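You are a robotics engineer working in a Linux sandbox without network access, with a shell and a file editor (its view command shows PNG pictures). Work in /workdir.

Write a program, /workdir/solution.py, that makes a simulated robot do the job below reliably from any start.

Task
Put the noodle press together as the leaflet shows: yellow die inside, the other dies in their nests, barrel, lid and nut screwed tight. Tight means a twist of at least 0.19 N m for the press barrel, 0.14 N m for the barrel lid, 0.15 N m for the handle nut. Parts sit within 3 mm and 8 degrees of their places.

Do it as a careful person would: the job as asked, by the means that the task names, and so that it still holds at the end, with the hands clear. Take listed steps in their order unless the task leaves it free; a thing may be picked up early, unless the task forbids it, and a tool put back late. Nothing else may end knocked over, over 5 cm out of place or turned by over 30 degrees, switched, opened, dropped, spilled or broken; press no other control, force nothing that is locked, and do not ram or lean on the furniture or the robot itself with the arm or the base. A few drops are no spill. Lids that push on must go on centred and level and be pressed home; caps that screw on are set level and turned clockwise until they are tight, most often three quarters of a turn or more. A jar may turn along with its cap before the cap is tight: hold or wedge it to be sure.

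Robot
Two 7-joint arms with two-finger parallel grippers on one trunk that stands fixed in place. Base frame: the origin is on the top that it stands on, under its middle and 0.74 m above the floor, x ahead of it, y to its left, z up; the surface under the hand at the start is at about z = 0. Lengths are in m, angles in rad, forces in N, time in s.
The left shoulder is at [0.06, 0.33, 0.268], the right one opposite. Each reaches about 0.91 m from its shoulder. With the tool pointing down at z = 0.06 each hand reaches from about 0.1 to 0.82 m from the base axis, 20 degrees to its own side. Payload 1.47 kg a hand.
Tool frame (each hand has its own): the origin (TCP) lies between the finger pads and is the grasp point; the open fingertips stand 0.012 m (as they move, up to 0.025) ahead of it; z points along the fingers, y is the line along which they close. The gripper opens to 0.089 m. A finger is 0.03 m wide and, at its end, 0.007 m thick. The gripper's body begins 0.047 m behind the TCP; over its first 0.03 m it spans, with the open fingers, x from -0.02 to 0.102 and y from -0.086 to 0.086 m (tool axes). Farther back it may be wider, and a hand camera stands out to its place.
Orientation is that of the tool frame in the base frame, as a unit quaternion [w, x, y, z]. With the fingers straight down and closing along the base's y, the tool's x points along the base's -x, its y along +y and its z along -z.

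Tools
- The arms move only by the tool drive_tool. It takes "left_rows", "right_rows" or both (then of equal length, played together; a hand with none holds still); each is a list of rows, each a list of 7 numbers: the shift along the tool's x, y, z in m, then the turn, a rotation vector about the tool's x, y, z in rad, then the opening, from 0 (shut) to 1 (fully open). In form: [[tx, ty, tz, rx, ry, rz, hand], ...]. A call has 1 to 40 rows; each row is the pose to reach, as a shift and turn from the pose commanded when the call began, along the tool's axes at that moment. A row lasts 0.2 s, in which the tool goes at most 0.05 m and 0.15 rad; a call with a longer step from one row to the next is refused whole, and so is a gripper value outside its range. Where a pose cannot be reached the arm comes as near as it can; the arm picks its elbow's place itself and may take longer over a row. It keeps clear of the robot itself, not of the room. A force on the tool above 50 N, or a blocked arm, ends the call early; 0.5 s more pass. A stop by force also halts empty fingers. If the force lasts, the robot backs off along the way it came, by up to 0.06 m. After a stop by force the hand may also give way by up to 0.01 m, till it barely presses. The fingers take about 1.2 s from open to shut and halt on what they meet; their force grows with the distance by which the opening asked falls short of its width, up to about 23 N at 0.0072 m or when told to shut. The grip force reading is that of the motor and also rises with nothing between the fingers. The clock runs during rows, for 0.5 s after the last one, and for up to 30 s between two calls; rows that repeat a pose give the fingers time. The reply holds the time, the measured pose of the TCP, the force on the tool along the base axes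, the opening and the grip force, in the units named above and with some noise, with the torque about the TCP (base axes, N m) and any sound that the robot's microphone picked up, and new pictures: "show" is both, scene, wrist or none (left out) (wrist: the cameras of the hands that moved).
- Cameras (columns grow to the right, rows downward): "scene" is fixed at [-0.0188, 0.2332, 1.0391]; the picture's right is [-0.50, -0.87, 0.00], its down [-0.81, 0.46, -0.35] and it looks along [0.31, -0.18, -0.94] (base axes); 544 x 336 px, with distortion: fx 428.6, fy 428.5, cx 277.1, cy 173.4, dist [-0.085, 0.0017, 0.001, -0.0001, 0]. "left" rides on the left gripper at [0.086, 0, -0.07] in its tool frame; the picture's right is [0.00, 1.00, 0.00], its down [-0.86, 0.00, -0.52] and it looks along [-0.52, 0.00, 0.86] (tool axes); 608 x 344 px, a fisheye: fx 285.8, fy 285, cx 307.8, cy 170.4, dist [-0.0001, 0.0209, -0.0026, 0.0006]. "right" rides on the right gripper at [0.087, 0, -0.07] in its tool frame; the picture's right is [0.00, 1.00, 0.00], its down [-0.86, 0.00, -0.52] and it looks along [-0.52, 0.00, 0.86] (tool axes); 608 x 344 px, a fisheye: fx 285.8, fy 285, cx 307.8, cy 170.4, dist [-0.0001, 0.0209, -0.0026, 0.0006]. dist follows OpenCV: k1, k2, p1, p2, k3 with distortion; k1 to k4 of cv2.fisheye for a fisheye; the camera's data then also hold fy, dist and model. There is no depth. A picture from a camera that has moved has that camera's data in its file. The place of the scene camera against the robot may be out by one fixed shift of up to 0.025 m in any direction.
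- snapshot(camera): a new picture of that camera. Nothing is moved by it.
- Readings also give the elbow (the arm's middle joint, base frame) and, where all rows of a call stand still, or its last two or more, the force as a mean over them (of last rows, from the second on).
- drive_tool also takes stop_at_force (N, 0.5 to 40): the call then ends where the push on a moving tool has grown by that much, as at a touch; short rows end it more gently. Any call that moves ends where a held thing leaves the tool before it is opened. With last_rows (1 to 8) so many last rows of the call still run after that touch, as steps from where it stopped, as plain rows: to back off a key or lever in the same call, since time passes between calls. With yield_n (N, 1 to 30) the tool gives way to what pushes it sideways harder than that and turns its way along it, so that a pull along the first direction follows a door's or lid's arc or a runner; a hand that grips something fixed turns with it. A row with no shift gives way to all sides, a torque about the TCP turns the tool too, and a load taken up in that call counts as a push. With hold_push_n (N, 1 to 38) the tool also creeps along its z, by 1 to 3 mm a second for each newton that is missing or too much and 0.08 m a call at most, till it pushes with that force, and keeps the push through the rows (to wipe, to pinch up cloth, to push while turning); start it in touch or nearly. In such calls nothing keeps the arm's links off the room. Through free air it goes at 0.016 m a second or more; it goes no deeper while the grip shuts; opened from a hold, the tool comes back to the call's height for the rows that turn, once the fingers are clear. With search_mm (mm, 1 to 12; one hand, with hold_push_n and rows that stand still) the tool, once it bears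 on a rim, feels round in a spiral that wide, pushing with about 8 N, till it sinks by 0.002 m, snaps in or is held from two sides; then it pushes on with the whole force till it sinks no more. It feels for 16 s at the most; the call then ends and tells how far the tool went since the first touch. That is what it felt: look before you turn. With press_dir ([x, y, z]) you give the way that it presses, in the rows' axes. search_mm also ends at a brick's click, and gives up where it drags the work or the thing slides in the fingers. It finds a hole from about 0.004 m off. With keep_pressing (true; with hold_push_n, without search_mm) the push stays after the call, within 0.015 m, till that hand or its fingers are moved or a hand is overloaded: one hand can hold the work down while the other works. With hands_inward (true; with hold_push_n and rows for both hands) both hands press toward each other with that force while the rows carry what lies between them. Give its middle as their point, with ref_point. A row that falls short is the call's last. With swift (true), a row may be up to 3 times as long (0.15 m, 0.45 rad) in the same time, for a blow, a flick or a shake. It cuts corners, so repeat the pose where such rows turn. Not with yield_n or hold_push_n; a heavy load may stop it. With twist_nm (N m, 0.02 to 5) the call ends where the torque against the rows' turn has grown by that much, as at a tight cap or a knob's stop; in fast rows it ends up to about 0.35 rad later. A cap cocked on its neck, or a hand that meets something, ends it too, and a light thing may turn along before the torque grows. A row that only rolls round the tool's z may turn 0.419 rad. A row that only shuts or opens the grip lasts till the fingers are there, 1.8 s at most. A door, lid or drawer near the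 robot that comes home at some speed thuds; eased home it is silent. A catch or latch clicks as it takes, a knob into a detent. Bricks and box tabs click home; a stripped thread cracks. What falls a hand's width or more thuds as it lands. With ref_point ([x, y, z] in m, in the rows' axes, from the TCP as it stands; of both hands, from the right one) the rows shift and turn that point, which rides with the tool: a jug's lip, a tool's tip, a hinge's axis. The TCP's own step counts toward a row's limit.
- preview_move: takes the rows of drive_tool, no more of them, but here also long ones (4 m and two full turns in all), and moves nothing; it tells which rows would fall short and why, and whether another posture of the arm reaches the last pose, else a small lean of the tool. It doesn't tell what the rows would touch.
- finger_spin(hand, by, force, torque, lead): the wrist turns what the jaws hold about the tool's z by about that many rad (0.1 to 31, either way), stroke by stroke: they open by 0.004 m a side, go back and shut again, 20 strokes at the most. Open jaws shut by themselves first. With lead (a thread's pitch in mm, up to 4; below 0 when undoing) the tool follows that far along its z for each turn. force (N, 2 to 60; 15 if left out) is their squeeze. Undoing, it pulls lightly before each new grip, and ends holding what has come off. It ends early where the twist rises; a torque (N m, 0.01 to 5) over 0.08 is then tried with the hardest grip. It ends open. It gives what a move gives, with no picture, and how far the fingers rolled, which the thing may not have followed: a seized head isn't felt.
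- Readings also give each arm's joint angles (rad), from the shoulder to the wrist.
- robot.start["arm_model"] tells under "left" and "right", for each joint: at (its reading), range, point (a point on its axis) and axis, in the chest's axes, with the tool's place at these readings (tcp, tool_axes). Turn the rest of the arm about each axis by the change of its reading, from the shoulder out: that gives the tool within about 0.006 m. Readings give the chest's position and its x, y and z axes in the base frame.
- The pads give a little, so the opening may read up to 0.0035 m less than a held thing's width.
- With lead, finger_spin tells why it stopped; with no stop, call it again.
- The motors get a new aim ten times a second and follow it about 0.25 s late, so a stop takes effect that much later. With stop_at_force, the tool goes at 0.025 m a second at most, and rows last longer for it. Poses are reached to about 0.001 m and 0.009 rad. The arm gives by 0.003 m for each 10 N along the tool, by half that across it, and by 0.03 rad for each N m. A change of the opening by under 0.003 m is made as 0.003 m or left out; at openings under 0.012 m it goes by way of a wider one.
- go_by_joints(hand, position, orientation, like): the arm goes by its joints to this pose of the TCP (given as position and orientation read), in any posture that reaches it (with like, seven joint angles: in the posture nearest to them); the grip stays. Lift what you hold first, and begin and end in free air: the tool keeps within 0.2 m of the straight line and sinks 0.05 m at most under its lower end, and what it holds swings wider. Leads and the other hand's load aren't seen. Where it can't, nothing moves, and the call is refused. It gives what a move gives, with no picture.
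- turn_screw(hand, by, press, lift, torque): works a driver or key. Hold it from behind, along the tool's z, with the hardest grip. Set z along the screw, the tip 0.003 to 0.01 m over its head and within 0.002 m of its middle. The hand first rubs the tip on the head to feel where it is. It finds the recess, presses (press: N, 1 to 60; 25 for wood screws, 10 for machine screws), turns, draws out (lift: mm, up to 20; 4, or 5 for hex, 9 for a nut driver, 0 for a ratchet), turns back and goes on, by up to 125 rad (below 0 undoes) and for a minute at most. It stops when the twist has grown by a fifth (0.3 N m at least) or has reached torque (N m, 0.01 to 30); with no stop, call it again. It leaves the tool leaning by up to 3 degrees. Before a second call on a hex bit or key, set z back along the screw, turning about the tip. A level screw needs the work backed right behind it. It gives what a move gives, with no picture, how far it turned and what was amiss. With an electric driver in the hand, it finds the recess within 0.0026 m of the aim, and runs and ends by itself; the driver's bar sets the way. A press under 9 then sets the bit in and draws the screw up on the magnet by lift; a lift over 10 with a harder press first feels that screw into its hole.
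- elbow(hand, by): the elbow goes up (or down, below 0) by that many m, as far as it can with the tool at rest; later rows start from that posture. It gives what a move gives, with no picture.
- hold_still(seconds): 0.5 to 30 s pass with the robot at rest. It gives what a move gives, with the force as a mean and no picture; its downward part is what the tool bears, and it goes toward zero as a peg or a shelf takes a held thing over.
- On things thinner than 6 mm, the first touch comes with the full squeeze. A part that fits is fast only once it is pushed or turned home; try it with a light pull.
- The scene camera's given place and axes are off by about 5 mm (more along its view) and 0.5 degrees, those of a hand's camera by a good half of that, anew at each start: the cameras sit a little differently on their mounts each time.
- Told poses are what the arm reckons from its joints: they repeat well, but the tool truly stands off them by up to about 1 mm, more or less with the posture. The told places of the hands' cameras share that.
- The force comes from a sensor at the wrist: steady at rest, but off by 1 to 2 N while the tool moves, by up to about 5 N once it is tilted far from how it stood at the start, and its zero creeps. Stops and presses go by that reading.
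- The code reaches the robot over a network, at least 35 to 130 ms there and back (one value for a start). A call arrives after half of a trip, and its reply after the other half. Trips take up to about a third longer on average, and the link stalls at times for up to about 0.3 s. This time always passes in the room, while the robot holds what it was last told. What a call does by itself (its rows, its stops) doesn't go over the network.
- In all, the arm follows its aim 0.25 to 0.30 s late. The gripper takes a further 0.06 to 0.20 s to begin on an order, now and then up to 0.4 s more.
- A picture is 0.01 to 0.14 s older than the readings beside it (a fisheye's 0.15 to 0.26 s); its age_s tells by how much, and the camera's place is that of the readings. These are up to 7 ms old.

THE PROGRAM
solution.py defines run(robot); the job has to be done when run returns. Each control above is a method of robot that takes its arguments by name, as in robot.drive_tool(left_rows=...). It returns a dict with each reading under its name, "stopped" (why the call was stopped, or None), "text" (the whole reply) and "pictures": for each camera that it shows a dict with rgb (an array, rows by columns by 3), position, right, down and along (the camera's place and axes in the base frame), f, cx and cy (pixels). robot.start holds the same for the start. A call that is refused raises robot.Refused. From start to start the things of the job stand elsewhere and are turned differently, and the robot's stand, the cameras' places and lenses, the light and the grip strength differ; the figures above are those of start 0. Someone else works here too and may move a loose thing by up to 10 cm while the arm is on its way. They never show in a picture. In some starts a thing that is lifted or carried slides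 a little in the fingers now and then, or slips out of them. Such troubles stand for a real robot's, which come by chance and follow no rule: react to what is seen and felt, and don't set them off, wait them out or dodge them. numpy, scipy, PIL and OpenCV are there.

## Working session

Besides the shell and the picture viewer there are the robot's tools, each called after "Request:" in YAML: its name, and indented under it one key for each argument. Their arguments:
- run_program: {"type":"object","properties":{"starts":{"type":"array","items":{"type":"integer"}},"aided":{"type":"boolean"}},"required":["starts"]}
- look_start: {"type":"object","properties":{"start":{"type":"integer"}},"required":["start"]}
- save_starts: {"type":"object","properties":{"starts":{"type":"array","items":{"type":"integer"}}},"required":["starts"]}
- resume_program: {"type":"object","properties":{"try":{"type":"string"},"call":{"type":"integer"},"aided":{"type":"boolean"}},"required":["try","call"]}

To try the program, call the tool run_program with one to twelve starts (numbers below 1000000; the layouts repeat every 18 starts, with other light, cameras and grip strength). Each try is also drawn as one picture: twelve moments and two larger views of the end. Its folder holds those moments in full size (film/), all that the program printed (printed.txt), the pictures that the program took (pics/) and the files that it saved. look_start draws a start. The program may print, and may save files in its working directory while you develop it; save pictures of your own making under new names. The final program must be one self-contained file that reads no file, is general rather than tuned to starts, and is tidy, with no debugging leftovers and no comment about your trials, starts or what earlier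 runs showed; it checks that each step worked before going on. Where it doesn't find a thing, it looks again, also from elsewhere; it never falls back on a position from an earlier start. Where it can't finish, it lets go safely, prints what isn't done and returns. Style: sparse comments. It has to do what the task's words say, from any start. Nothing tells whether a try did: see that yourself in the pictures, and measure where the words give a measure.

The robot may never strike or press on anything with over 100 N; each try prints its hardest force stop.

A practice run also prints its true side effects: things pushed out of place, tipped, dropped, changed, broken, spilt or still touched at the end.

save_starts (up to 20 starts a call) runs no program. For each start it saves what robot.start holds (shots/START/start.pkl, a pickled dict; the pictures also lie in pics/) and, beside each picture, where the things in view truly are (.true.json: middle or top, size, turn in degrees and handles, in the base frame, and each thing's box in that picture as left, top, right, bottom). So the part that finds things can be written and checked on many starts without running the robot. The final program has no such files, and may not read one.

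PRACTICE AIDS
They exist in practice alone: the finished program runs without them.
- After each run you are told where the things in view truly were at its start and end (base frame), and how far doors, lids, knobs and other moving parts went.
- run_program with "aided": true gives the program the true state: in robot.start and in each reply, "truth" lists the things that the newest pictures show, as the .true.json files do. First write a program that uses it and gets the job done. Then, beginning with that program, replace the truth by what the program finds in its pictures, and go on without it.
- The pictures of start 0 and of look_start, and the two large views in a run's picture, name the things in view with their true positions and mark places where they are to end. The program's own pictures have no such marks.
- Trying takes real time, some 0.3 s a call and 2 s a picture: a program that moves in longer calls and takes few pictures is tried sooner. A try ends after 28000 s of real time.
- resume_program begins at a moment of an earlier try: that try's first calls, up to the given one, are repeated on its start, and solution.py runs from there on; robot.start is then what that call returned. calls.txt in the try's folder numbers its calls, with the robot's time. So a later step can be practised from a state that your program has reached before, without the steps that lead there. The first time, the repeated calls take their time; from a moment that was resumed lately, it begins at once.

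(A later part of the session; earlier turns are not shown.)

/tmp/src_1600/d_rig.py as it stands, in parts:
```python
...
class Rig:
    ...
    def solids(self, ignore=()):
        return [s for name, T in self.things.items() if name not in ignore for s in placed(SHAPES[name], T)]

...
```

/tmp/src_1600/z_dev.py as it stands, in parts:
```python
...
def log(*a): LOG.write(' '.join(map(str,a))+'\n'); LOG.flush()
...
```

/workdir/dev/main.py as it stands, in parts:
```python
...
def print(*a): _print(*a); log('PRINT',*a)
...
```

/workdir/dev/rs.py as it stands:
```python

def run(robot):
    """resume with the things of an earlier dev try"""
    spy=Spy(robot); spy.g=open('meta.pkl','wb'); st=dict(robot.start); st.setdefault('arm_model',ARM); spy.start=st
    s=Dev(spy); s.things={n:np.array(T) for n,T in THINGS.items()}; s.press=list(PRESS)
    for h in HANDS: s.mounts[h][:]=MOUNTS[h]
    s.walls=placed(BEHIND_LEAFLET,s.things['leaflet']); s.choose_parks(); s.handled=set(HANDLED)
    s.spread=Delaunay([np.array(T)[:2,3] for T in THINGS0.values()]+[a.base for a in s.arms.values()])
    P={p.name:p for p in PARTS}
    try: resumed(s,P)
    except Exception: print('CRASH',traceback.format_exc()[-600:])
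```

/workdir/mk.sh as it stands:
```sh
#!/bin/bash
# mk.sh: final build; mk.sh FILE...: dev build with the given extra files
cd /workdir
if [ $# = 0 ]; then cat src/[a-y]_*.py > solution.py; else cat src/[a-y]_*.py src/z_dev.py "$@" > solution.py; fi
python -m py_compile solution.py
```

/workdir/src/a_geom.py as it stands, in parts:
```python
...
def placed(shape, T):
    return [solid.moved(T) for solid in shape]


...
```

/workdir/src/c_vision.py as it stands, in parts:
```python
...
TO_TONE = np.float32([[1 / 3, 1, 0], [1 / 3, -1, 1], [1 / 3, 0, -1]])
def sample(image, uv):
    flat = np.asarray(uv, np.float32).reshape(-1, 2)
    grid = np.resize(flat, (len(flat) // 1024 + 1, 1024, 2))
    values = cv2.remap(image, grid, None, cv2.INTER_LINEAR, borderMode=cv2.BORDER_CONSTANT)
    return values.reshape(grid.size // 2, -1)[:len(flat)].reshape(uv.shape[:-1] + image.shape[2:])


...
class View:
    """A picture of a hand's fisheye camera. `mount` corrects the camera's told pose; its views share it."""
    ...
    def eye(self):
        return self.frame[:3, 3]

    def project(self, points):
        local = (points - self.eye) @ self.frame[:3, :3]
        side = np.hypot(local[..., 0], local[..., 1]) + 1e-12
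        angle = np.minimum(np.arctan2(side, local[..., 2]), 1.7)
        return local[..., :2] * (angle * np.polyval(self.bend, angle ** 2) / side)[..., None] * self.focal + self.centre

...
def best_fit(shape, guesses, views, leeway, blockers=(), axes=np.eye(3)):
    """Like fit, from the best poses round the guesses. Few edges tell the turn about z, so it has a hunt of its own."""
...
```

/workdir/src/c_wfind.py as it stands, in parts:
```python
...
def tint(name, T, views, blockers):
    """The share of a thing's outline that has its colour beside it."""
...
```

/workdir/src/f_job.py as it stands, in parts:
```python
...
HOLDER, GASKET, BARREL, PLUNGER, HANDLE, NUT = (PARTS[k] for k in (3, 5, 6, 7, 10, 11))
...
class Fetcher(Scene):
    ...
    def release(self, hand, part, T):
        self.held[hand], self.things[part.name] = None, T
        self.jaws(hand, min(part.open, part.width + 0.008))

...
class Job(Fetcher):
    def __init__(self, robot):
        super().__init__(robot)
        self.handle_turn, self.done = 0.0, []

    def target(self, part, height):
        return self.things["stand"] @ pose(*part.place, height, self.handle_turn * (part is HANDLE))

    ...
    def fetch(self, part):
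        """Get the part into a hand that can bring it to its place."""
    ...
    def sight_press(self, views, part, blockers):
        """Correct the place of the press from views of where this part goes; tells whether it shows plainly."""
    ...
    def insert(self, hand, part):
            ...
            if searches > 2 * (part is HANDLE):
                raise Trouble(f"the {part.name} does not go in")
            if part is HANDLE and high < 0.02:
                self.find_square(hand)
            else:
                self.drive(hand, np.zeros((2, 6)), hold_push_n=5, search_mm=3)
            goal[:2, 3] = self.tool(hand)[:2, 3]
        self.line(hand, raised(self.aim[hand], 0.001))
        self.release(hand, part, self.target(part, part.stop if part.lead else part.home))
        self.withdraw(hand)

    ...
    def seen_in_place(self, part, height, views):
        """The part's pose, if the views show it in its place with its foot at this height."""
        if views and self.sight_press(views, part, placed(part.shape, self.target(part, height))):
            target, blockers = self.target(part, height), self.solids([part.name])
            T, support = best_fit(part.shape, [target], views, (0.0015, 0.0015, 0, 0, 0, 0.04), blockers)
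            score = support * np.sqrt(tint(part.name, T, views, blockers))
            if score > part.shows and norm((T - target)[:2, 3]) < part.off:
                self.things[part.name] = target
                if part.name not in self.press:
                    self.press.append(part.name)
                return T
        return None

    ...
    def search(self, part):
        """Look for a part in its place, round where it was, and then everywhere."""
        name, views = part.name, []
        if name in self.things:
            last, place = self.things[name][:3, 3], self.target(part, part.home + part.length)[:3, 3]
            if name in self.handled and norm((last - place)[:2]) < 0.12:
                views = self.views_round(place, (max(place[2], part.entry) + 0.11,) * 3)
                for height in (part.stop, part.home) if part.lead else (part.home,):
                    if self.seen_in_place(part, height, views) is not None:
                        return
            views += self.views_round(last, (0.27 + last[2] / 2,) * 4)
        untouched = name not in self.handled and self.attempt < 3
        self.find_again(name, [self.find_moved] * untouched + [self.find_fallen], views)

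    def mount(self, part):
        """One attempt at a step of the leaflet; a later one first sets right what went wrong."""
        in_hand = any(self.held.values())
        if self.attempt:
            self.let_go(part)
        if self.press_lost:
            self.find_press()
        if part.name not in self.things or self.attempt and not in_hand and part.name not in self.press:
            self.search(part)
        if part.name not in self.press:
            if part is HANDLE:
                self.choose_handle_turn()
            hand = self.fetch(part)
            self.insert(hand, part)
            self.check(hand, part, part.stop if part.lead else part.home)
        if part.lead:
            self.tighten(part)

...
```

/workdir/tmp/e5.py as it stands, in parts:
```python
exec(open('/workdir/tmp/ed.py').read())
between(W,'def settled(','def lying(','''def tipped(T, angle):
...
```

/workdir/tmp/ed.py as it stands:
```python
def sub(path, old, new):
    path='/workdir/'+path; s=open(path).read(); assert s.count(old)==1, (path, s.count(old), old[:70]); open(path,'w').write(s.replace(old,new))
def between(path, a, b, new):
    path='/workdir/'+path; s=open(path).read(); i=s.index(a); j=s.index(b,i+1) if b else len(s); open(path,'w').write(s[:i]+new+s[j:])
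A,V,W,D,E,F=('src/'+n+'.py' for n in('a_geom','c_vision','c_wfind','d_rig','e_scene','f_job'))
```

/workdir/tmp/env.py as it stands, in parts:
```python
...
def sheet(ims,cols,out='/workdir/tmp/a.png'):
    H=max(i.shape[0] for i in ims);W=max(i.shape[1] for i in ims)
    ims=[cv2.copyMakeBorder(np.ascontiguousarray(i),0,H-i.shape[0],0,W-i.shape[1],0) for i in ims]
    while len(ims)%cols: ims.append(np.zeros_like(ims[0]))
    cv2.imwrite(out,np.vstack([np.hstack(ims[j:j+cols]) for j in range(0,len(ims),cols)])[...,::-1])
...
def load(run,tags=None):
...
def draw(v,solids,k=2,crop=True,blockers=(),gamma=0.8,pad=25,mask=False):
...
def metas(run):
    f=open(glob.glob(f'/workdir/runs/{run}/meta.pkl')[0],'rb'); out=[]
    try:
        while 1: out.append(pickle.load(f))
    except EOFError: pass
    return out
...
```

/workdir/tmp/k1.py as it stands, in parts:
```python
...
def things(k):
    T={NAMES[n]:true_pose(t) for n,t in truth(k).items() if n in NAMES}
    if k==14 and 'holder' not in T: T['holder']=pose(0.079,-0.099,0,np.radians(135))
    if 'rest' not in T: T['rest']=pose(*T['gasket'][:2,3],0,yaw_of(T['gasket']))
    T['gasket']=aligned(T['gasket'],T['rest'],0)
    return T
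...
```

```bash
cd /workdir; cat > /tmp/e.py <<'E'
exec(open('/workdir/tmp/ed.py').read())
sub(F,'''        self.handle_turn, self.done = 0.0, []
''','''        self.handle_turn, self.lowered, self.done = 0.0, None, []
''')
sub(F,'''        self.release(hand, part, self.target(part, part.stop if part.lead else part.home))
''','''        self.lowered = part
        self.release(hand, part, self.target(part, part.stop if part.lead else part.home))
''')
sub(F,'''        """The part's pose, if the views show it in its place with its foot at this height."""
''','''        """The part's pose, if the views show it in its place with its foot at this height.
        A fainter sight will do where the hand felt it go in."""
''')
sub(F,'''            if score > part.shows and norm''','''            if score > part.shows * (0.7 if part is self.lowered else 1) and norm''')
sub(F,'''            hand = self.fetch(part)
''','''            self.lowered = None
            hand = self.fetch(part)
''')
E
python /tmp/e.py; cat > tmp/rp.py <<'E'
"""views of a final run's pictures, with the mounts of a dev run of the same start"""
exec(open('/workdir/tmp/env.py').read())
def pview(run,n,mounts,width):
    f=glob.glob(f'/workdir/runs/{run}/pics/{n:03d}_*.png')[0]; j=json.load(open(f[:-3]+'json')); j['rgb']=cv2.imread(f)[...,::-1]; h='left' if 'left' in f else 'right'
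    R=np.array([j['right'],j['down'],j['along']]).T; x=R@[0,-0.857,-0.515]; z=R@[0,-0.515,0.857]; T=np.eye(4); T[:3,:3]=np.c_[x,np.cross(z,x),z]; T[:3,3]=j['position']-0.0865*x+0.07*z
    v=View(j,mounts[h],T,width,np.zeros((0,4))); v.rgb=j['rgb']; v.tool=T; return v
E
cat > /tmp/q1.py <<'E'
exec(open('/workdir/tmp/rp.py').read())
m=[m for m in metas('053_start1004') if m['meta']=='tighten nut'][0]; ims=[]
for n,z in ((540,0.209),(610,0.203),(649,0.203),(649,0.209),(688,0.203),(702,0.203)):
    j=Job.__new__(Job); j.things=dict(m['things']); j.press=list(m['press']); j.handle_turn=np.radians(45); j.lowered=None
    if n==702: j.handle_turn=0; j.things['handle']=j.target(HANDLE,HANDLE.home)
    v=pview('052_start1004',n,m['mounts'],0.0436); p=NUT
    ok=j.sight_press([v],p,placed(p.shape,j.target(p,z))); target=j.target(p,z); b=j.solids([p.name])
    T,s=best_fit(p.shape,[target],[v],(0.0015,0.0015,0,0,0,0.04),b); print(n,ok,s,tint('nut',T,[v],b),(T-target)[:2,3]*1000,T[:2,3]*1000)
    uv=v.project(T[None,:3,3]+(0,0,0.017))[0]; print(np.log((sample(v.image,uv[None])+0.1)/1.1)@TO_TONE)
    ims.append(draw(v,[placed(p.shape,T)],3,blockers=b))
sheet(ims,6)
E
OMP_NUM_THREADS=1 python /tmp/q1.py
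```

```text
540 True 0.424905857339532 0.4084642968082335 [0.422 0.295] [ 230.579 -177.348]
[[-0.645 -0.154 -0.272]]
610 True 0.3288419621159158 0.3482152923788434 [ 0.061 -1.117] [ 230.523 -177.641]
[[-1.003 -0.126 -0.192]]
649 True 0.343019425959817 0.35153602159116415 [ 0.77  -0.449] [ 230.856 -177.072]
[[-1.047 -0.107 -0.202]]
649 True 0.22555886983993154 0.29816159323194574 [ 4.636 -0.109] [ 234.733 -176.72 ]
[[-0.984 -0.118 -0.238]]
688 True 0.35932990369987877 0.34754396528863396 [ 0.461 -0.75 ] [ 230.786 -177.388]
[[-1.043 -0.098 -0.2  ]]
702 True 0.4348912655833928 0.30632233264439396 [ 0.168 -0.487] [ 230.697 -177.237]
[[-1.01  -0.112 -0.216]]
```

View /workdir/tmp/a.png

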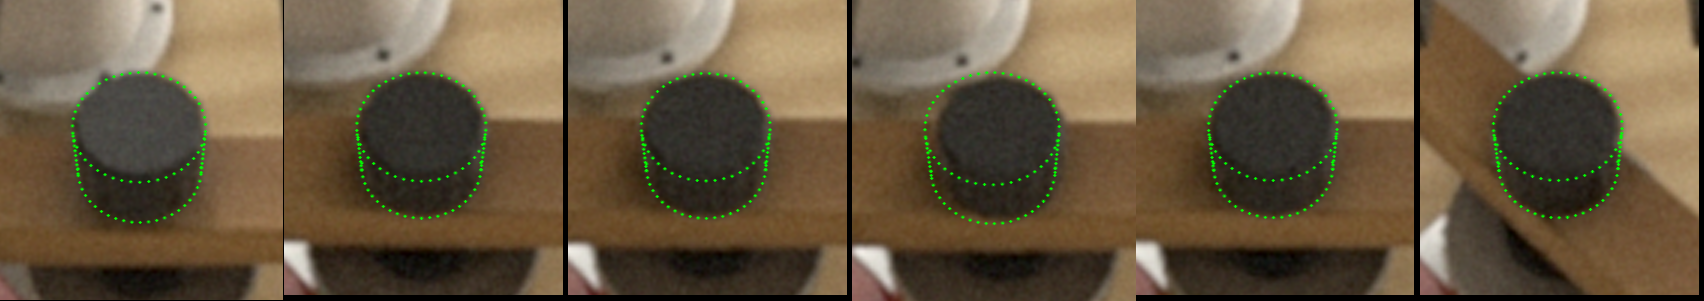

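```bash
cd /workdir; cat > /tmp/e.py <<'E'
exec(open('/workdir/tmp/ed.py').read())
sub(F,'''                for height in (part.stop, part.home) if part.lead else (part.home,):
                    if self.seen_in_place(part, height, views) is not None:
                        return
''','''                heights = (last[2] if part is self.lowered else part.stop, part.stop, part.home)
                for height in dict.fromkeys(heights) if part.lead else (part.home,):
                    if self.seen_in_place(part, height, views) is not None:
                        return
''')
E
python /tmp/e.py; cat dev/slip.py; cat /tmp/cfg.py; for f in runs/04[1-8]*/log.txt runs/05[13]*/log.txt; do python - $f <<'E'
import sys,re
L=open(sys.argv[1]).read().split('\n')
for i,l in enumerate(L):
    if 'slipped out' in l:
        c=[x for x in L[max(0,i-25):i] if x.startswith('#')]; g=[k for k,x in enumerate(L[:i]) if x.startswith('SIGHT')][-1]
        after=[x for x in L[g:i] if x.startswith('#')]; t=lambda x: float(re.search(r't=([\d.]+)',x)[1]); z=re.search(r'p=\[.*?, .*?, (.*?)\]',c[-1])[1]
        print(l[10:-12].replace(' ','_'),f'{t(after[-1])-t(after[1]):.0f}s',c[-1].split()[1][:2],z[:4],end='; ')
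E
done
```

```text
MODE={}
class Slip(Dev):
    """test harness: lets go of chosen parts on purpose, to practise the recovery"""
    count=None
    def survey(s,names):
        super().survey(names)
        s.rng=rng=np.random.default_rng(int(s.robot.start['pictures']['scene']['rgb'].sum()))
        s.todo={p.name:'slip' for p in rng.choice(PARTS,NSLIP,replace=False)}
        s.todo.update({p.name:'tilt' for p in rng.choice([p for p in PARTS if p.name in TILT],NTILT,replace=False)}); s.todo.update(MODE)
        log('TODO',s.todo)
    def pick(s,p,spot,grip):
        if s.todo.get(p.name)=='slip': s.count=int(s.rng.integers(1,6))
        super().pick(p,spot,grip)
        if s.todo.get(p.name)=='tilt':
            del s.todo[p.name]; h=spot.hand; g=s.held[h][1]; xy=s.free_places(p.name,s.tool(h)[:3,3],0.06)[0]
            turn=pose(roll=np.radians(88)) if p is HANDLE else pose(pitch=np.radians(s.rng.choice([-1,1])*(112 if p is not PLUNGER else 50)))
            for z in np.arange(0.05,0.25,0.02):
                sp=s.spots(h,[downward((*xy,z),a)@t for a in turns(12) for t in (turn,inverse(turn))],(0,0,0.06),s.load(h))
                for x in sp[:4]:
                    try: s.go(x); s.line(h,x.goal); break
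                    except NoWay: pass
                else: continue
                s.drop(h,0)
    def drop(s,h,speed):
        name=s.held[h][0]; p=[p for p in PARTS if p.name==name][0]; s.count=None; s.todo.pop(name,0)
        a=s.rng.uniform(0,7); v=speed*np.array([np.cos(a),np.sin(a),0.3])@s.aim[h][:3,:3]; w=s.rng.uniform(-4,4)*speed
        big=min((p.width+0.012)/MAX_WIDTH,1); log('DROP',name,s.tool(h)[:3,3].round(3))
        s.robot.drive_tool(**{h+'_rows':[[*map(float,v*(i-1)),0,0,float(w*(i-1)),big] for i in (1,2,3,2,1,1,1)]})
        s.drive(h,np.zeros((1,6)))
    def call(s,method,**kw):
        r=super().call(method,**kw)
        for h in HANDS:
            if s.held[h] and s.count:
                s.count-=1
                if not s.count: s.drop(h,0.012*(method=='go_by_joints'))
        return r
    def release(s,*a): s.count=None; return super().release(*a)
Dev=Slip
NSLIP,NTILT,TILT=2,2,('lid','green die','yellow die','nut','plunger','holder'); MODE={'handle':'tilt'}
orange_die 4s go 0.18; green_die 2s dr 0.17; lid 2s dr 0.17; green_die 11s dr 0.07; barrel 2s dr 0.22; gasket 2s dr 0.18; handle 5s go 0.24; green_die 1s dr 0.11; holder 2s dr 0.18; lid 2s dr 0.17; orange_die 7s go 0.18; barrel 2s dr 0.18; barrel 1s dr 0.16; barrel 2s dr 0.22; barrel 2s dr 0.17; barrel 15s dr 0.10; plunger 2s dr 0.27; blue_die 7s go 0.18; holder 7s go 0.20; barrel 2s dr 0.21; lid 2s dr 0.16; blue_die 5s go 0.19; holder 2s dr 0.14; holder 4s go 0.21; barrel 2s dr 0.19; plunger 15s dr 0.15; barrel 2s dr 0.20; plunger 4s go 0.29; green_die 12s dr 0.09; handle 3s go 0.17; lid 2s dr 0.15; handle 2s dr 0.16; blue_die 9s dr 0.10; barrel 2s dr 0.20; 
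```

```bash
cd /workdir; sed -i 's/s.count=int(s.rng.integers(1,6))/s.count=int(s.rng.integers(2,7))/; s/s.drop(h,0.012\*(method/s.drop(h,0.02*(method/' dev/slip.py; echo "NSLIP,NTILT,TILT=7,0,('lid',); MODE={}" > /tmp/cfg.py; ./mk.sh dev/main.py dev/slip.py /tmp/cfg.py
```

```text
(no output)
```

Request:
run_program:
  starts: [137,138,139,140]
  aided: true

```text
start 137: the program ran to its end; ended at 4021 s after 1695 calls; force stops 0; side effects: none; picture: runs/056_start137/film.png
truly, at the start (base frame, m): press stand middle [0.401, -0.102, 0.04], turned 4.0 degrees; thin noodle die middle [0.205, -0.043, 0.005], turned 44.0 degrees; flat noodle die middle [0.495, 0.198, 0.005], turned -103.0 degrees; thick noodle die middle [0.526, 0.045, 0.005], turned -101.0 degrees; wide noodle die middle [0.425, 0.105, 0.005], turned -32.0 degrees; die holder middle [0.131, 0.199, 0.015], turned -79.0 degrees; barrel gasket middle [0.259, 0.155, 0.017], turned -106.0 degrees; press plunger middle [0.267, -0.588, 0.066], turned -155.0 degrees; buffer ring middle [0.465, -0.364, 0.006], turned 104.0 degrees; press handle middle [0.269, -0.263, 0.008], turned 16.0 degrees; press barrel middle [0.358, -0.418, 0.028], turned -165.0 degrees; barrel lid middle [0.474, -0.621, 0.009], turned 105.0 degrees; handle nut middle [0.291, -0.494, 0.009], turned -80.0 degrees; leaflet middle [0.648, -0.219, 0.133], turned -94.0 degrees; wooden rest middle [0.259, 0.155, 0.007], turned -106.0 degrees
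truly, at the end (base frame, m): press stand middle [0.401, -0.102, 0.04], turned 4.0 degrees; flat noodle die middle [0.341, -0.156, 0.015], turned -180.0 degrees; thick noodle die middle [0.404, -0.152, 0.015], turned 104.0 degrees; wide noodle die middle [0.469, -0.147, 0.015], turned -174.0 degrees; die holder middle [0.399, -0.066, 0.079], turned 4.0 degrees; press plunger middle [0.398, -0.067, 0.147], turned -93.0 degrees; buffer ring middle [0.398, -0.066, 0.177], turned -173.0 degrees; press handle middle [0.398, -0.067, 0.195], turned -176.0 degrees; press barrel middle [0.399, -0.066, 0.126], turned 3.0 degrees; barrel lid middle [0.399, -0.066, 0.162], turned 107.0 degrees; handle nut middle [0.398, -0.067, 0.211], turned -159.0 degrees
the green die slipped out
the orange die is not where it was
the holder slipped out
the holder is not where it was
the yellow die slipped out
the gasket slipped out
the fingers did not close on the gasket
the barrel slipped out
the plunger slipped out
the plunger is not where it was
no hand gets at the plunger
the fingers met something on the way to the plunger
the plunger is not to be seen
the plunger is not where it was
the left arm left its way (None)
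the press is put together

start 138: the program ran to its end; ended at 2177 s after 853 calls; force stops 0; side effects: none; picture: runs/056_start138/film.png
truly, at the start (base frame, m): press stand middle [0.393, -0.198, 0.04], turned 94.0 degrees; thin noodle die middle [0.326, 0.048, 0.005], turned -143.0 degrees; flat noodle die middle [0.446, -0.031, 0.005], turned 132.0 degrees; thick noodle die middle [0.237, -0.042, 0.005], turned 41.0 degrees; wide noodle die middle [0.596, 0.047, 0.005], turned 77.0 degrees; die holder middle [0.149, 0.123, 0.015], turned 167.0 degrees; barrel gasket middle [0.348, 0.153, 0.017], turned -126.0 degrees; press plunger middle [0.327, -0.659, 0.066], turned 63.0 degrees; buffer ring middle [0.51, -0.598, 0.006], turned 28.0 degrees; press handle middle [0.322, -0.446, 0.008], turned -92.0 degrees; press barrel middle [0.454, -0.431, 0.028], turned 34.0 degrees; barrel lid middle [0.222, -0.456, 0.009], turned 121.0 degrees; handle nut middle [0.174, -0.532, 0.009], turned 106.0 degrees; wooden rest middle [0.348, 0.153, 0.007], turned -126.0 degrees; leaflet middle [0.658, -0.247, 0.133], turned -92.0 degrees
truly, at the end (base frame, m): press stand middle [0.393, -0.198, 0.04], turned 94.0 degrees; flat noodle die middle [0.446, -0.257, 0.015], turned -81.0 degrees; thick noodle die middle [0.438, -0.194, 0.017], turned 94.0 degrees; wide noodle die middle [0.436, -0.131, 0.015], turned -86.0 degrees; die holder middle [0.355, -0.2, 0.079], turned 94.0 degrees; buffer ring middle [0.356, -0.2, 0.177], turned 52.0 degrees; press handle middle [0.355, -0.2, 0.195], turned -86.0 degrees; press barrel middle [0.355, -0.2, 0.126], turned -162.0 degrees; barrel lid middle [0.355, -0.2, 0.162], turned 168.0 degrees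; handle nut middle [0.355, -0.2, 0.211], turned 54.0 degrees
the green die slipped out
the green die slipped out
the blue die slipped out
the yellow die slipped out
the gasket slipped out
the barrel slipped out
the plunger slipped out
the lid slipped out
the lid slipped out
the nut slipped out
the press is put together

start 139: the program ran to its end; ended at 2151 s after 891 calls; force stops 0; side effects: none; picture: runs/056_start139/film.png
truly, at the start (base frame, m): press stand middle [0.41, 0.03, 0.04], turned -71.0 degrees; thin noodle die middle [0.243, 0.147, 0.005], turned 163.0 degrees; flat noodle die middle [0.322, 0.266, 0.005], turned 147.0 degrees; thick noodle die middle [0.236, 0.349, 0.005], turned 43.0 degrees; wide noodle die middle [0.426, 0.211, 0.005], turned 107.0 degrees; die holder middle [0.257, 0.552, 0.015], turned 130.0 degrees; barrel gasket middle [0.448, 0.438, 0.017], turned -113.0 degrees; press plunger middle [0.559, -0.301, 0.066], turned 123.0 degrees; buffer ring middle [0.245, -0.046, 0.006], turned 55.0 degrees; press handle middle [0.438, -0.397, 0.008], turned -97.0 degrees; press barrel middle [0.464, -0.149, 0.028], turned 14.0 degrees; barrel lid middle [0.221, -0.142, 0.009], turned -41.0 degrees; handle nut middle [0.244, -0.234, 0.009], turned -81.0 degrees; leaflet middle [0.658, 0.039, 0.133], turned -91.0 degrees
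truly, at the end (base frame, m): press stand middle [0.41, 0.03, 0.04], turned -71.0 degrees; flat noodle die middle [0.343, 0.073, 0.015], turned -72.0 degrees; thick noodle die middle [0.364, 0.014, 0.015], turned 31.0 degrees; wide noodle die middle [0.385, -0.046, 0.015], turned 116.0 degrees; die holder middle [0.444, 0.043, 0.079], turned -71.0 degrees; buffer ring middle [0.445, 0.043, 0.177], turned 109.0 degrees; press handle middle [0.445, 0.042, 0.195], turned -49.0 degrees; press barrel middle [0.444, 0.043, 0.126], turned 112.0 degrees; barrel lid middle [0.444, 0.043, 0.162], turned -161.0 degrees; handle nut middle [0.445, 0.042, 0.217], turned 106.0 degrees
the green die is not where it was
the green die slipped out
the green die slipped out
the orange die slipped out
the orange die slipped out
the orange die slipped out
the blue die slipped out
the yellow die slipped out
the barrel slipped out
the plunger slipped out
the buffer ring slipped out
the handle slipped out
the fingers did not close on the handle
the fingers did not close on the handle
the fingers did not close on the handle
the fingers did not close on the handle
the fingers did not close on the handle
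the left arm left its way (None)
the left arm left its way (None)
the right arm left its way (None)
the left arm left its way (None)
the right arm left its way (None)
the fingers did not close on the handle
the fingers did not close on the handle
not done: nut

start 140: the program ran to its end; ended at 1426 s after 711 calls; force stops 0; side effects: none; picture: runs/056_start140/film.png
truly, at the start (base frame, m): press stand middle [0.266, -0.186, 0.04], turned 74.0 degrees; thin noodle die middle [0.281, 0.091, 0.005], turned -179.0 degrees; flat noodle die middle [-0.037, -0.171, 0.005], turned 129.0 degrees; thick noodle die middle [0.149, 0.015, 0.005], turned -143.0 degrees; wide noodle die middle [0.034, 0.183, 0.005], turned 170.0 degrees; die holder middle [0.079, -0.099, 0.015], turned 135.0 degrees; barrel gasket middle [0.116, 0.11, 0.017], turned -48.0 degrees; press plunger middle [0.48, -0.21, 0.066], turned -125.0 degrees; buffer ring middle [0.387, -0.432, 0.006], turned -56.0 degrees; press handle middle [0.581, -0.169, 0.008], turned -87.0 degrees; press barrel middle [0.414, -0.059, 0.028], turned 43.0 degrees; barrel lid middle [0.599, -0.525, 0.009], turned 69.0 degrees; handle nut middle [0.316, -0.4, 0.009], turned 98.0 degrees; leaflet middle [0.578, 0.078, 0.133], turned -44.0 degrees
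truly, at the end (base frame, m): press stand middle [0.266, -0.186, 0.04], turned 74.0 degrees; thin noodle die middle [0.281, 0.091, 0.005], turned -179.0 degrees; flat noodle die middle [0.297, -0.261, 0.015], turned 73.0 degrees; thick noodle die middle [0.049, -0.046, 0.026], turned -97.0 degrees; wide noodle die middle [0.034, 0.183, 0.005], turned 170.0 degrees; die holder middle [0.078, -0.099, 0.015], turned 136.0 degrees; barrel gasket middle [0.116, 0.11, 0.017], turned -48.0 degrees; press plunger middle [0.48, -0.21, 0.066], turned -125.0 degrees; buffer ring middle [0.387, -0.432, 0.006], turned -56.0 degrees; press handle middle [0.581, -0.169, 0.008], turned -87.0 degrees; press barrel middle [0.414, -0.059, 0.028], turned 43.0 degrees; barrel lid middle [0.599, -0.525, 0.009], turned 69.0 degrees; handle nut middle [0.316, -0.4, 0.009], turned 98.0 degrees
no free way for the left arm
the orange die slipped out
no hand gets at the orange die
no hand gets at the orange die
no hand gets at the orange die
no hand gets at the orange die
no hand gets at the orange die
no hand gets at the orange die
no hand gets at the orange die
no hand gets at the orange die
no hand gets at the orange die
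no hand gets at the orange die
no hand gets at the orange die
not done: orange die, blue die, holder, yellow die, gasket, barrel, plunger, lid, buffer ring, handle, nut
```

```bash
cd /workdir; echo "## 138"; grep -E "^(CHECK|GRIP|PRESS)" runs/056_start138/log.txt | grep -B3 -A1 "^CHECK orange" | sed -e 's/, /,/g' | cut -c1-170; awk '/^GRIP orange/,/^CHECK orange/' runs/056_start138/log.txt | grep "^#" | sed -e 's/ g=.*Tz=[^ ]*//' | cut -c1-150; echo "## 139"; awk '/^===== handle/,0' runs/056_start139/log.txt | grep -v "^#" | sed -e 's/true=.*//' -e 's/, /,/g' | cut -c1-130 | head -30; awk '/^===== tighten nut/,0' runs/056_start139/log.txt | grep -m2 -B4 "^PRINT" | sed -e 's/ dq=.*//' -e 's/ g=.*Tz=[^ ]*//' | cut -c1-170
```

```text
## 138
GRIP orange die err=[0.2,0.1] z=53.1/52 tilt=0.1/0 yaw=94/94 s=0.57 ch [1.1] free s=0.58 [1.1,-1.5,-0.5] slide [-0.0,-1.0,1.0]
PRESS err=[-0.2,0.9] z=0.0/0 tilt=0.0/0 yaw=94/94 s=0.49 change [-0.3,-0.4] axis [ 0.4417 -0.194 ]
PRESS err=[-0.5,1.0] z=0.0/0 tilt=0.0/0 yaw=94/94 s=0.59 change [-0.3,0.1] axis [ 0.4414 -0.1938]
CHECK orange die err=[0.4,0.5] z=10.0/10 tilt=0.0/0 yaw=94/93 s=0.60 off [0.1,0.3] true=[0.441,-0.194,0.015] z=[0.01,0.019] yaw=93.0 tilt=0
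PRESS err=[-0.2,0.8] z=0.0/0 tilt=0.0/0 yaw=94/94 s=0.41 change [0.4,-0.3] axis [ 0.4376 -0.1303]
#169 drive l t=376.8 p=[0.4405, -0.1936, 0.0485] F=[0.2, -0.4, 0.0] w=0.0503 {'stop_at_force': 8}  
#170 drive l t=378.8 p=[0.4405, -0.194, 0.0382] F=[0.1, -0.3, 0.7] w=0.0503 {'stop_at_force': 4} stopped in row 6 (left hand): FORCE now lies on the r
#171 drive l t=379.6 p=[0.4403, -0.1937, 0.0389] F=[0.2, -0.5, 0.2] w=0.0503   
#172 drive l t=380.8 p=[0.4403, -0.1938, 0.039] F=[0.2, -0.4, 0.5] w=0.0597   
#173 drive l t=382.4 p=[0.4423, -0.1933, 0.1808] F=[0.0, 0.3, 0.0] w=0.0597   
#174 drive l t=383.2 p=[0.4421, -0.1937, 0.1812] F=[0.1, -0.3, 0.0] w=0.0597 {'show': 'wrist'}  
## 139
===== handle call 735 cpu 235
PICK handle right 0.4 lean 0
SIGHT handle err=[0.1,-1.8] z=-0.0/0 tilt=0.0/0 yaw=-97/-97 s=0.76
SIGHT handle err=[0.0,-1.6] z=0.0/0 tilt=0.0/0 yaw=-97/-97 s=0.69
DROP handle [0.444 0.043 0.276]
PRINT the handle slipped out
--- again handle call 750 cpu 238
PRESS err=[0.6,-0.9] z=0.0/0 tilt=0.0/0 yaw=-71/-71 s=0.52 change [0.5,-1.4] axis [0.4455 0.0414]
CHECK handle err=[0.8,-0.8] z=187.0/187 tilt=0.0/0 yaw=-52/-52 s=0.42 off [-0.7,-1.1] 
SEARCH handle err=[1.5,0.4] z=187.0/187 tilt=0.0/0 yaw=-71/-52 True
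===== nut call 770 cpu 241
PICK nut left 0.3 lean 0
SIGHT nut err=[0.5,1.5] z=-0.0/0 tilt=0.0/0 yaw=8/-81 s=0.75
SIGHT nut err=[0.3,1.8] z=-0.0/0 tilt=0.0/0 yaw=5/-81 s=0.74
GRIP nut err=[-0.3,1.2] z=250.6/249 tilt=0.3/0 yaw=-164/104 s=0.75 ch [0.8] free s=0.77 [0.6,-1.1,-0.8] slide [-1.0,1.0,0.0]
PRESS err=[-0.3,0.4] z=0.0/0 tilt=0.0/0 yaw=-71/-71 s=0.48 change [-0.8,1.3] axis [0.4446 0.0426]
PRESS err=[-0.3,0.9] z=0.0/0 tilt=0.0/0 yaw=-71/-71 s=0.49 change [0.0,0.4] axis [0.4447 0.0431]
CHECK nut err=[-0.5,1.4] z=209.0/209 tilt=0.0/0 yaw=-71/104 s=0.49 off [-0.2,-0.6] 
===== tighten nut call 797
PRINT the fingers did not close on the handle
--- again nut call 807 cpu 247
===== tighten nut call 809
PRINT the fingers did not close on the handle
--- again nut call 813 cpu 248
===== tighten nut call 815
PRINT the fingers did not close on the handle
--- again nut call 819 cpu 249
===== tighten nut call 821
PRINT the fingers did not close on the handle
--- again nut call 825 cpu 251
#804 go_by r t=1974.8 p=[0.4792, -0.0539, 0.5449] F=[0.1, 1.8, 0.0] w=0.0504
#805 go_by r t=1976.4 p=[0.479, -0.0539, 0.1942] F=[0.6, 1.6, 0.1] w=0.0504
#806 drive r t=1978.6 p=[0.4662, -0.0168, 0.1953] F=[1.7, 0.2, 1.1] w=0.0508 {'stop_at_force': 6}  
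#807 drive r t=1980.1 p=[0.466, -0.0162, 0.1951] F=[1.0, 1.2, 0.2] w=0.0159   
PRINT the fingers did not close on the handle
--
#810 drive r t=1985.2 p=[0.4789, -0.0544, 0.1946] F=[0.4, 1.9, 0.1] w=0.0496   
#811 go_by r t=1986.1 p=[0.4789, -0.0544, 0.1946] F=[0.4, 1.9, 0.1] w=0.0496
#812 drive r t=1988.3 p=[0.4659, -0.0163, 0.1947] F=[1.2, 1.0, 0.7] w=0.05 {'stop_at_force': 6}  
#813 drive r t=1989.8 p=[0.466, -0.0165, 0.1946] F=[1.0, 1.4, 0.2] w=0.0159   
PRINT the fingers did not close on the handle
```

```bash
cd /workdir && ls && cat mk.sh && wc -l src/*.py && ls runs 2>/dev/null | tail -20; cat sl.sh rs.sh
```

```text
__pycache__
base.py
dev
exp.py
explib.py
gather.py
gather2.py
kin0.py
layouts.py
lg.sh
mk.sh
pics
rs.sh
runs
sheet.py
shots
sl.sh
solution.py
src
start0
tmp
vis0.py
#!/bin/bash
# mk.sh: final build; mk.sh FILE...: dev build with the given extra files
cd /workdir
if [ $# = 0 ]; then cat src/[a-y]_*.py > solution.py; else cat src/[a-y]_*.py src/z_dev.py "$@" > solution.py; fi
python -m py_compile solution.py
  187 src/a_geom.py
  154 src/b_arm.py
  240 src/c_vision.py
  288 src/c_wfind.py
  286 src/d_rig.py
  186 src/e_scene.py
  547 src/f_job.py
   34 src/z_dev.py
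 1922 total
051_start131
051_start132
051_start133
051_start134
051_start135
051_start136
052_start1000
052_start1001
052_start1002
052_start1003
052_start1004
052_start1005
053_start1003
053_start1004
054_start1003
055_start1003
056_start137
056_start138
056_start139
056_start140
#!/bin/bash
grep -E "^(=====|DROP|SEARCH|PRINT|PUT|PICK|GOT${2:+|$2})" runs/$1/log.txt | grep -v CRASH | sed -e 's/, /,/g' -e 's/ \+/ /g' -e 's/ False$//' -e 's/ z=-\?0.0\/0 tilt=0.0\/0//' | cut -c1-100
#!/bin/bash
# rs.sh RUN CALL BODYFILE : build a resume harness from the last note at or before CALL
cd /workdir; python - "$@" <<'P' > /tmp/rs_data.py
import sys; RUN,call=sys.argv[1],int(sys.argv[2]); exec(open('/workdir/tmp/env.py').read())
M=metas(RUN); m=[m for m in M if m['n']<=call][-1]; st=pickle.load(open(f'runs/{RUN}/views.pkl','rb'))
L=lambda d:{n:np.round(T,6).tolist() for n,T in d.items()}
print(f"# {m['meta']} at {m['n']}"); print('ARM=',st['arm_model']); print('THINGS=',L(m['things'])); print('THINGS0=',L(M[0]['things'])); print('MOUNTS=',L(m['mounts'])); print('PRESS=',m['press'])
print('HANDLED=',sorted({x['meta'][6:] for x in M if x['n']<=call and x['meta'].startswith('sight ')}))
P
head -1 /tmp/rs_data.py; ./mk.sh dev/main.py /tmp/rs_data.py dev/rs.py $3
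```

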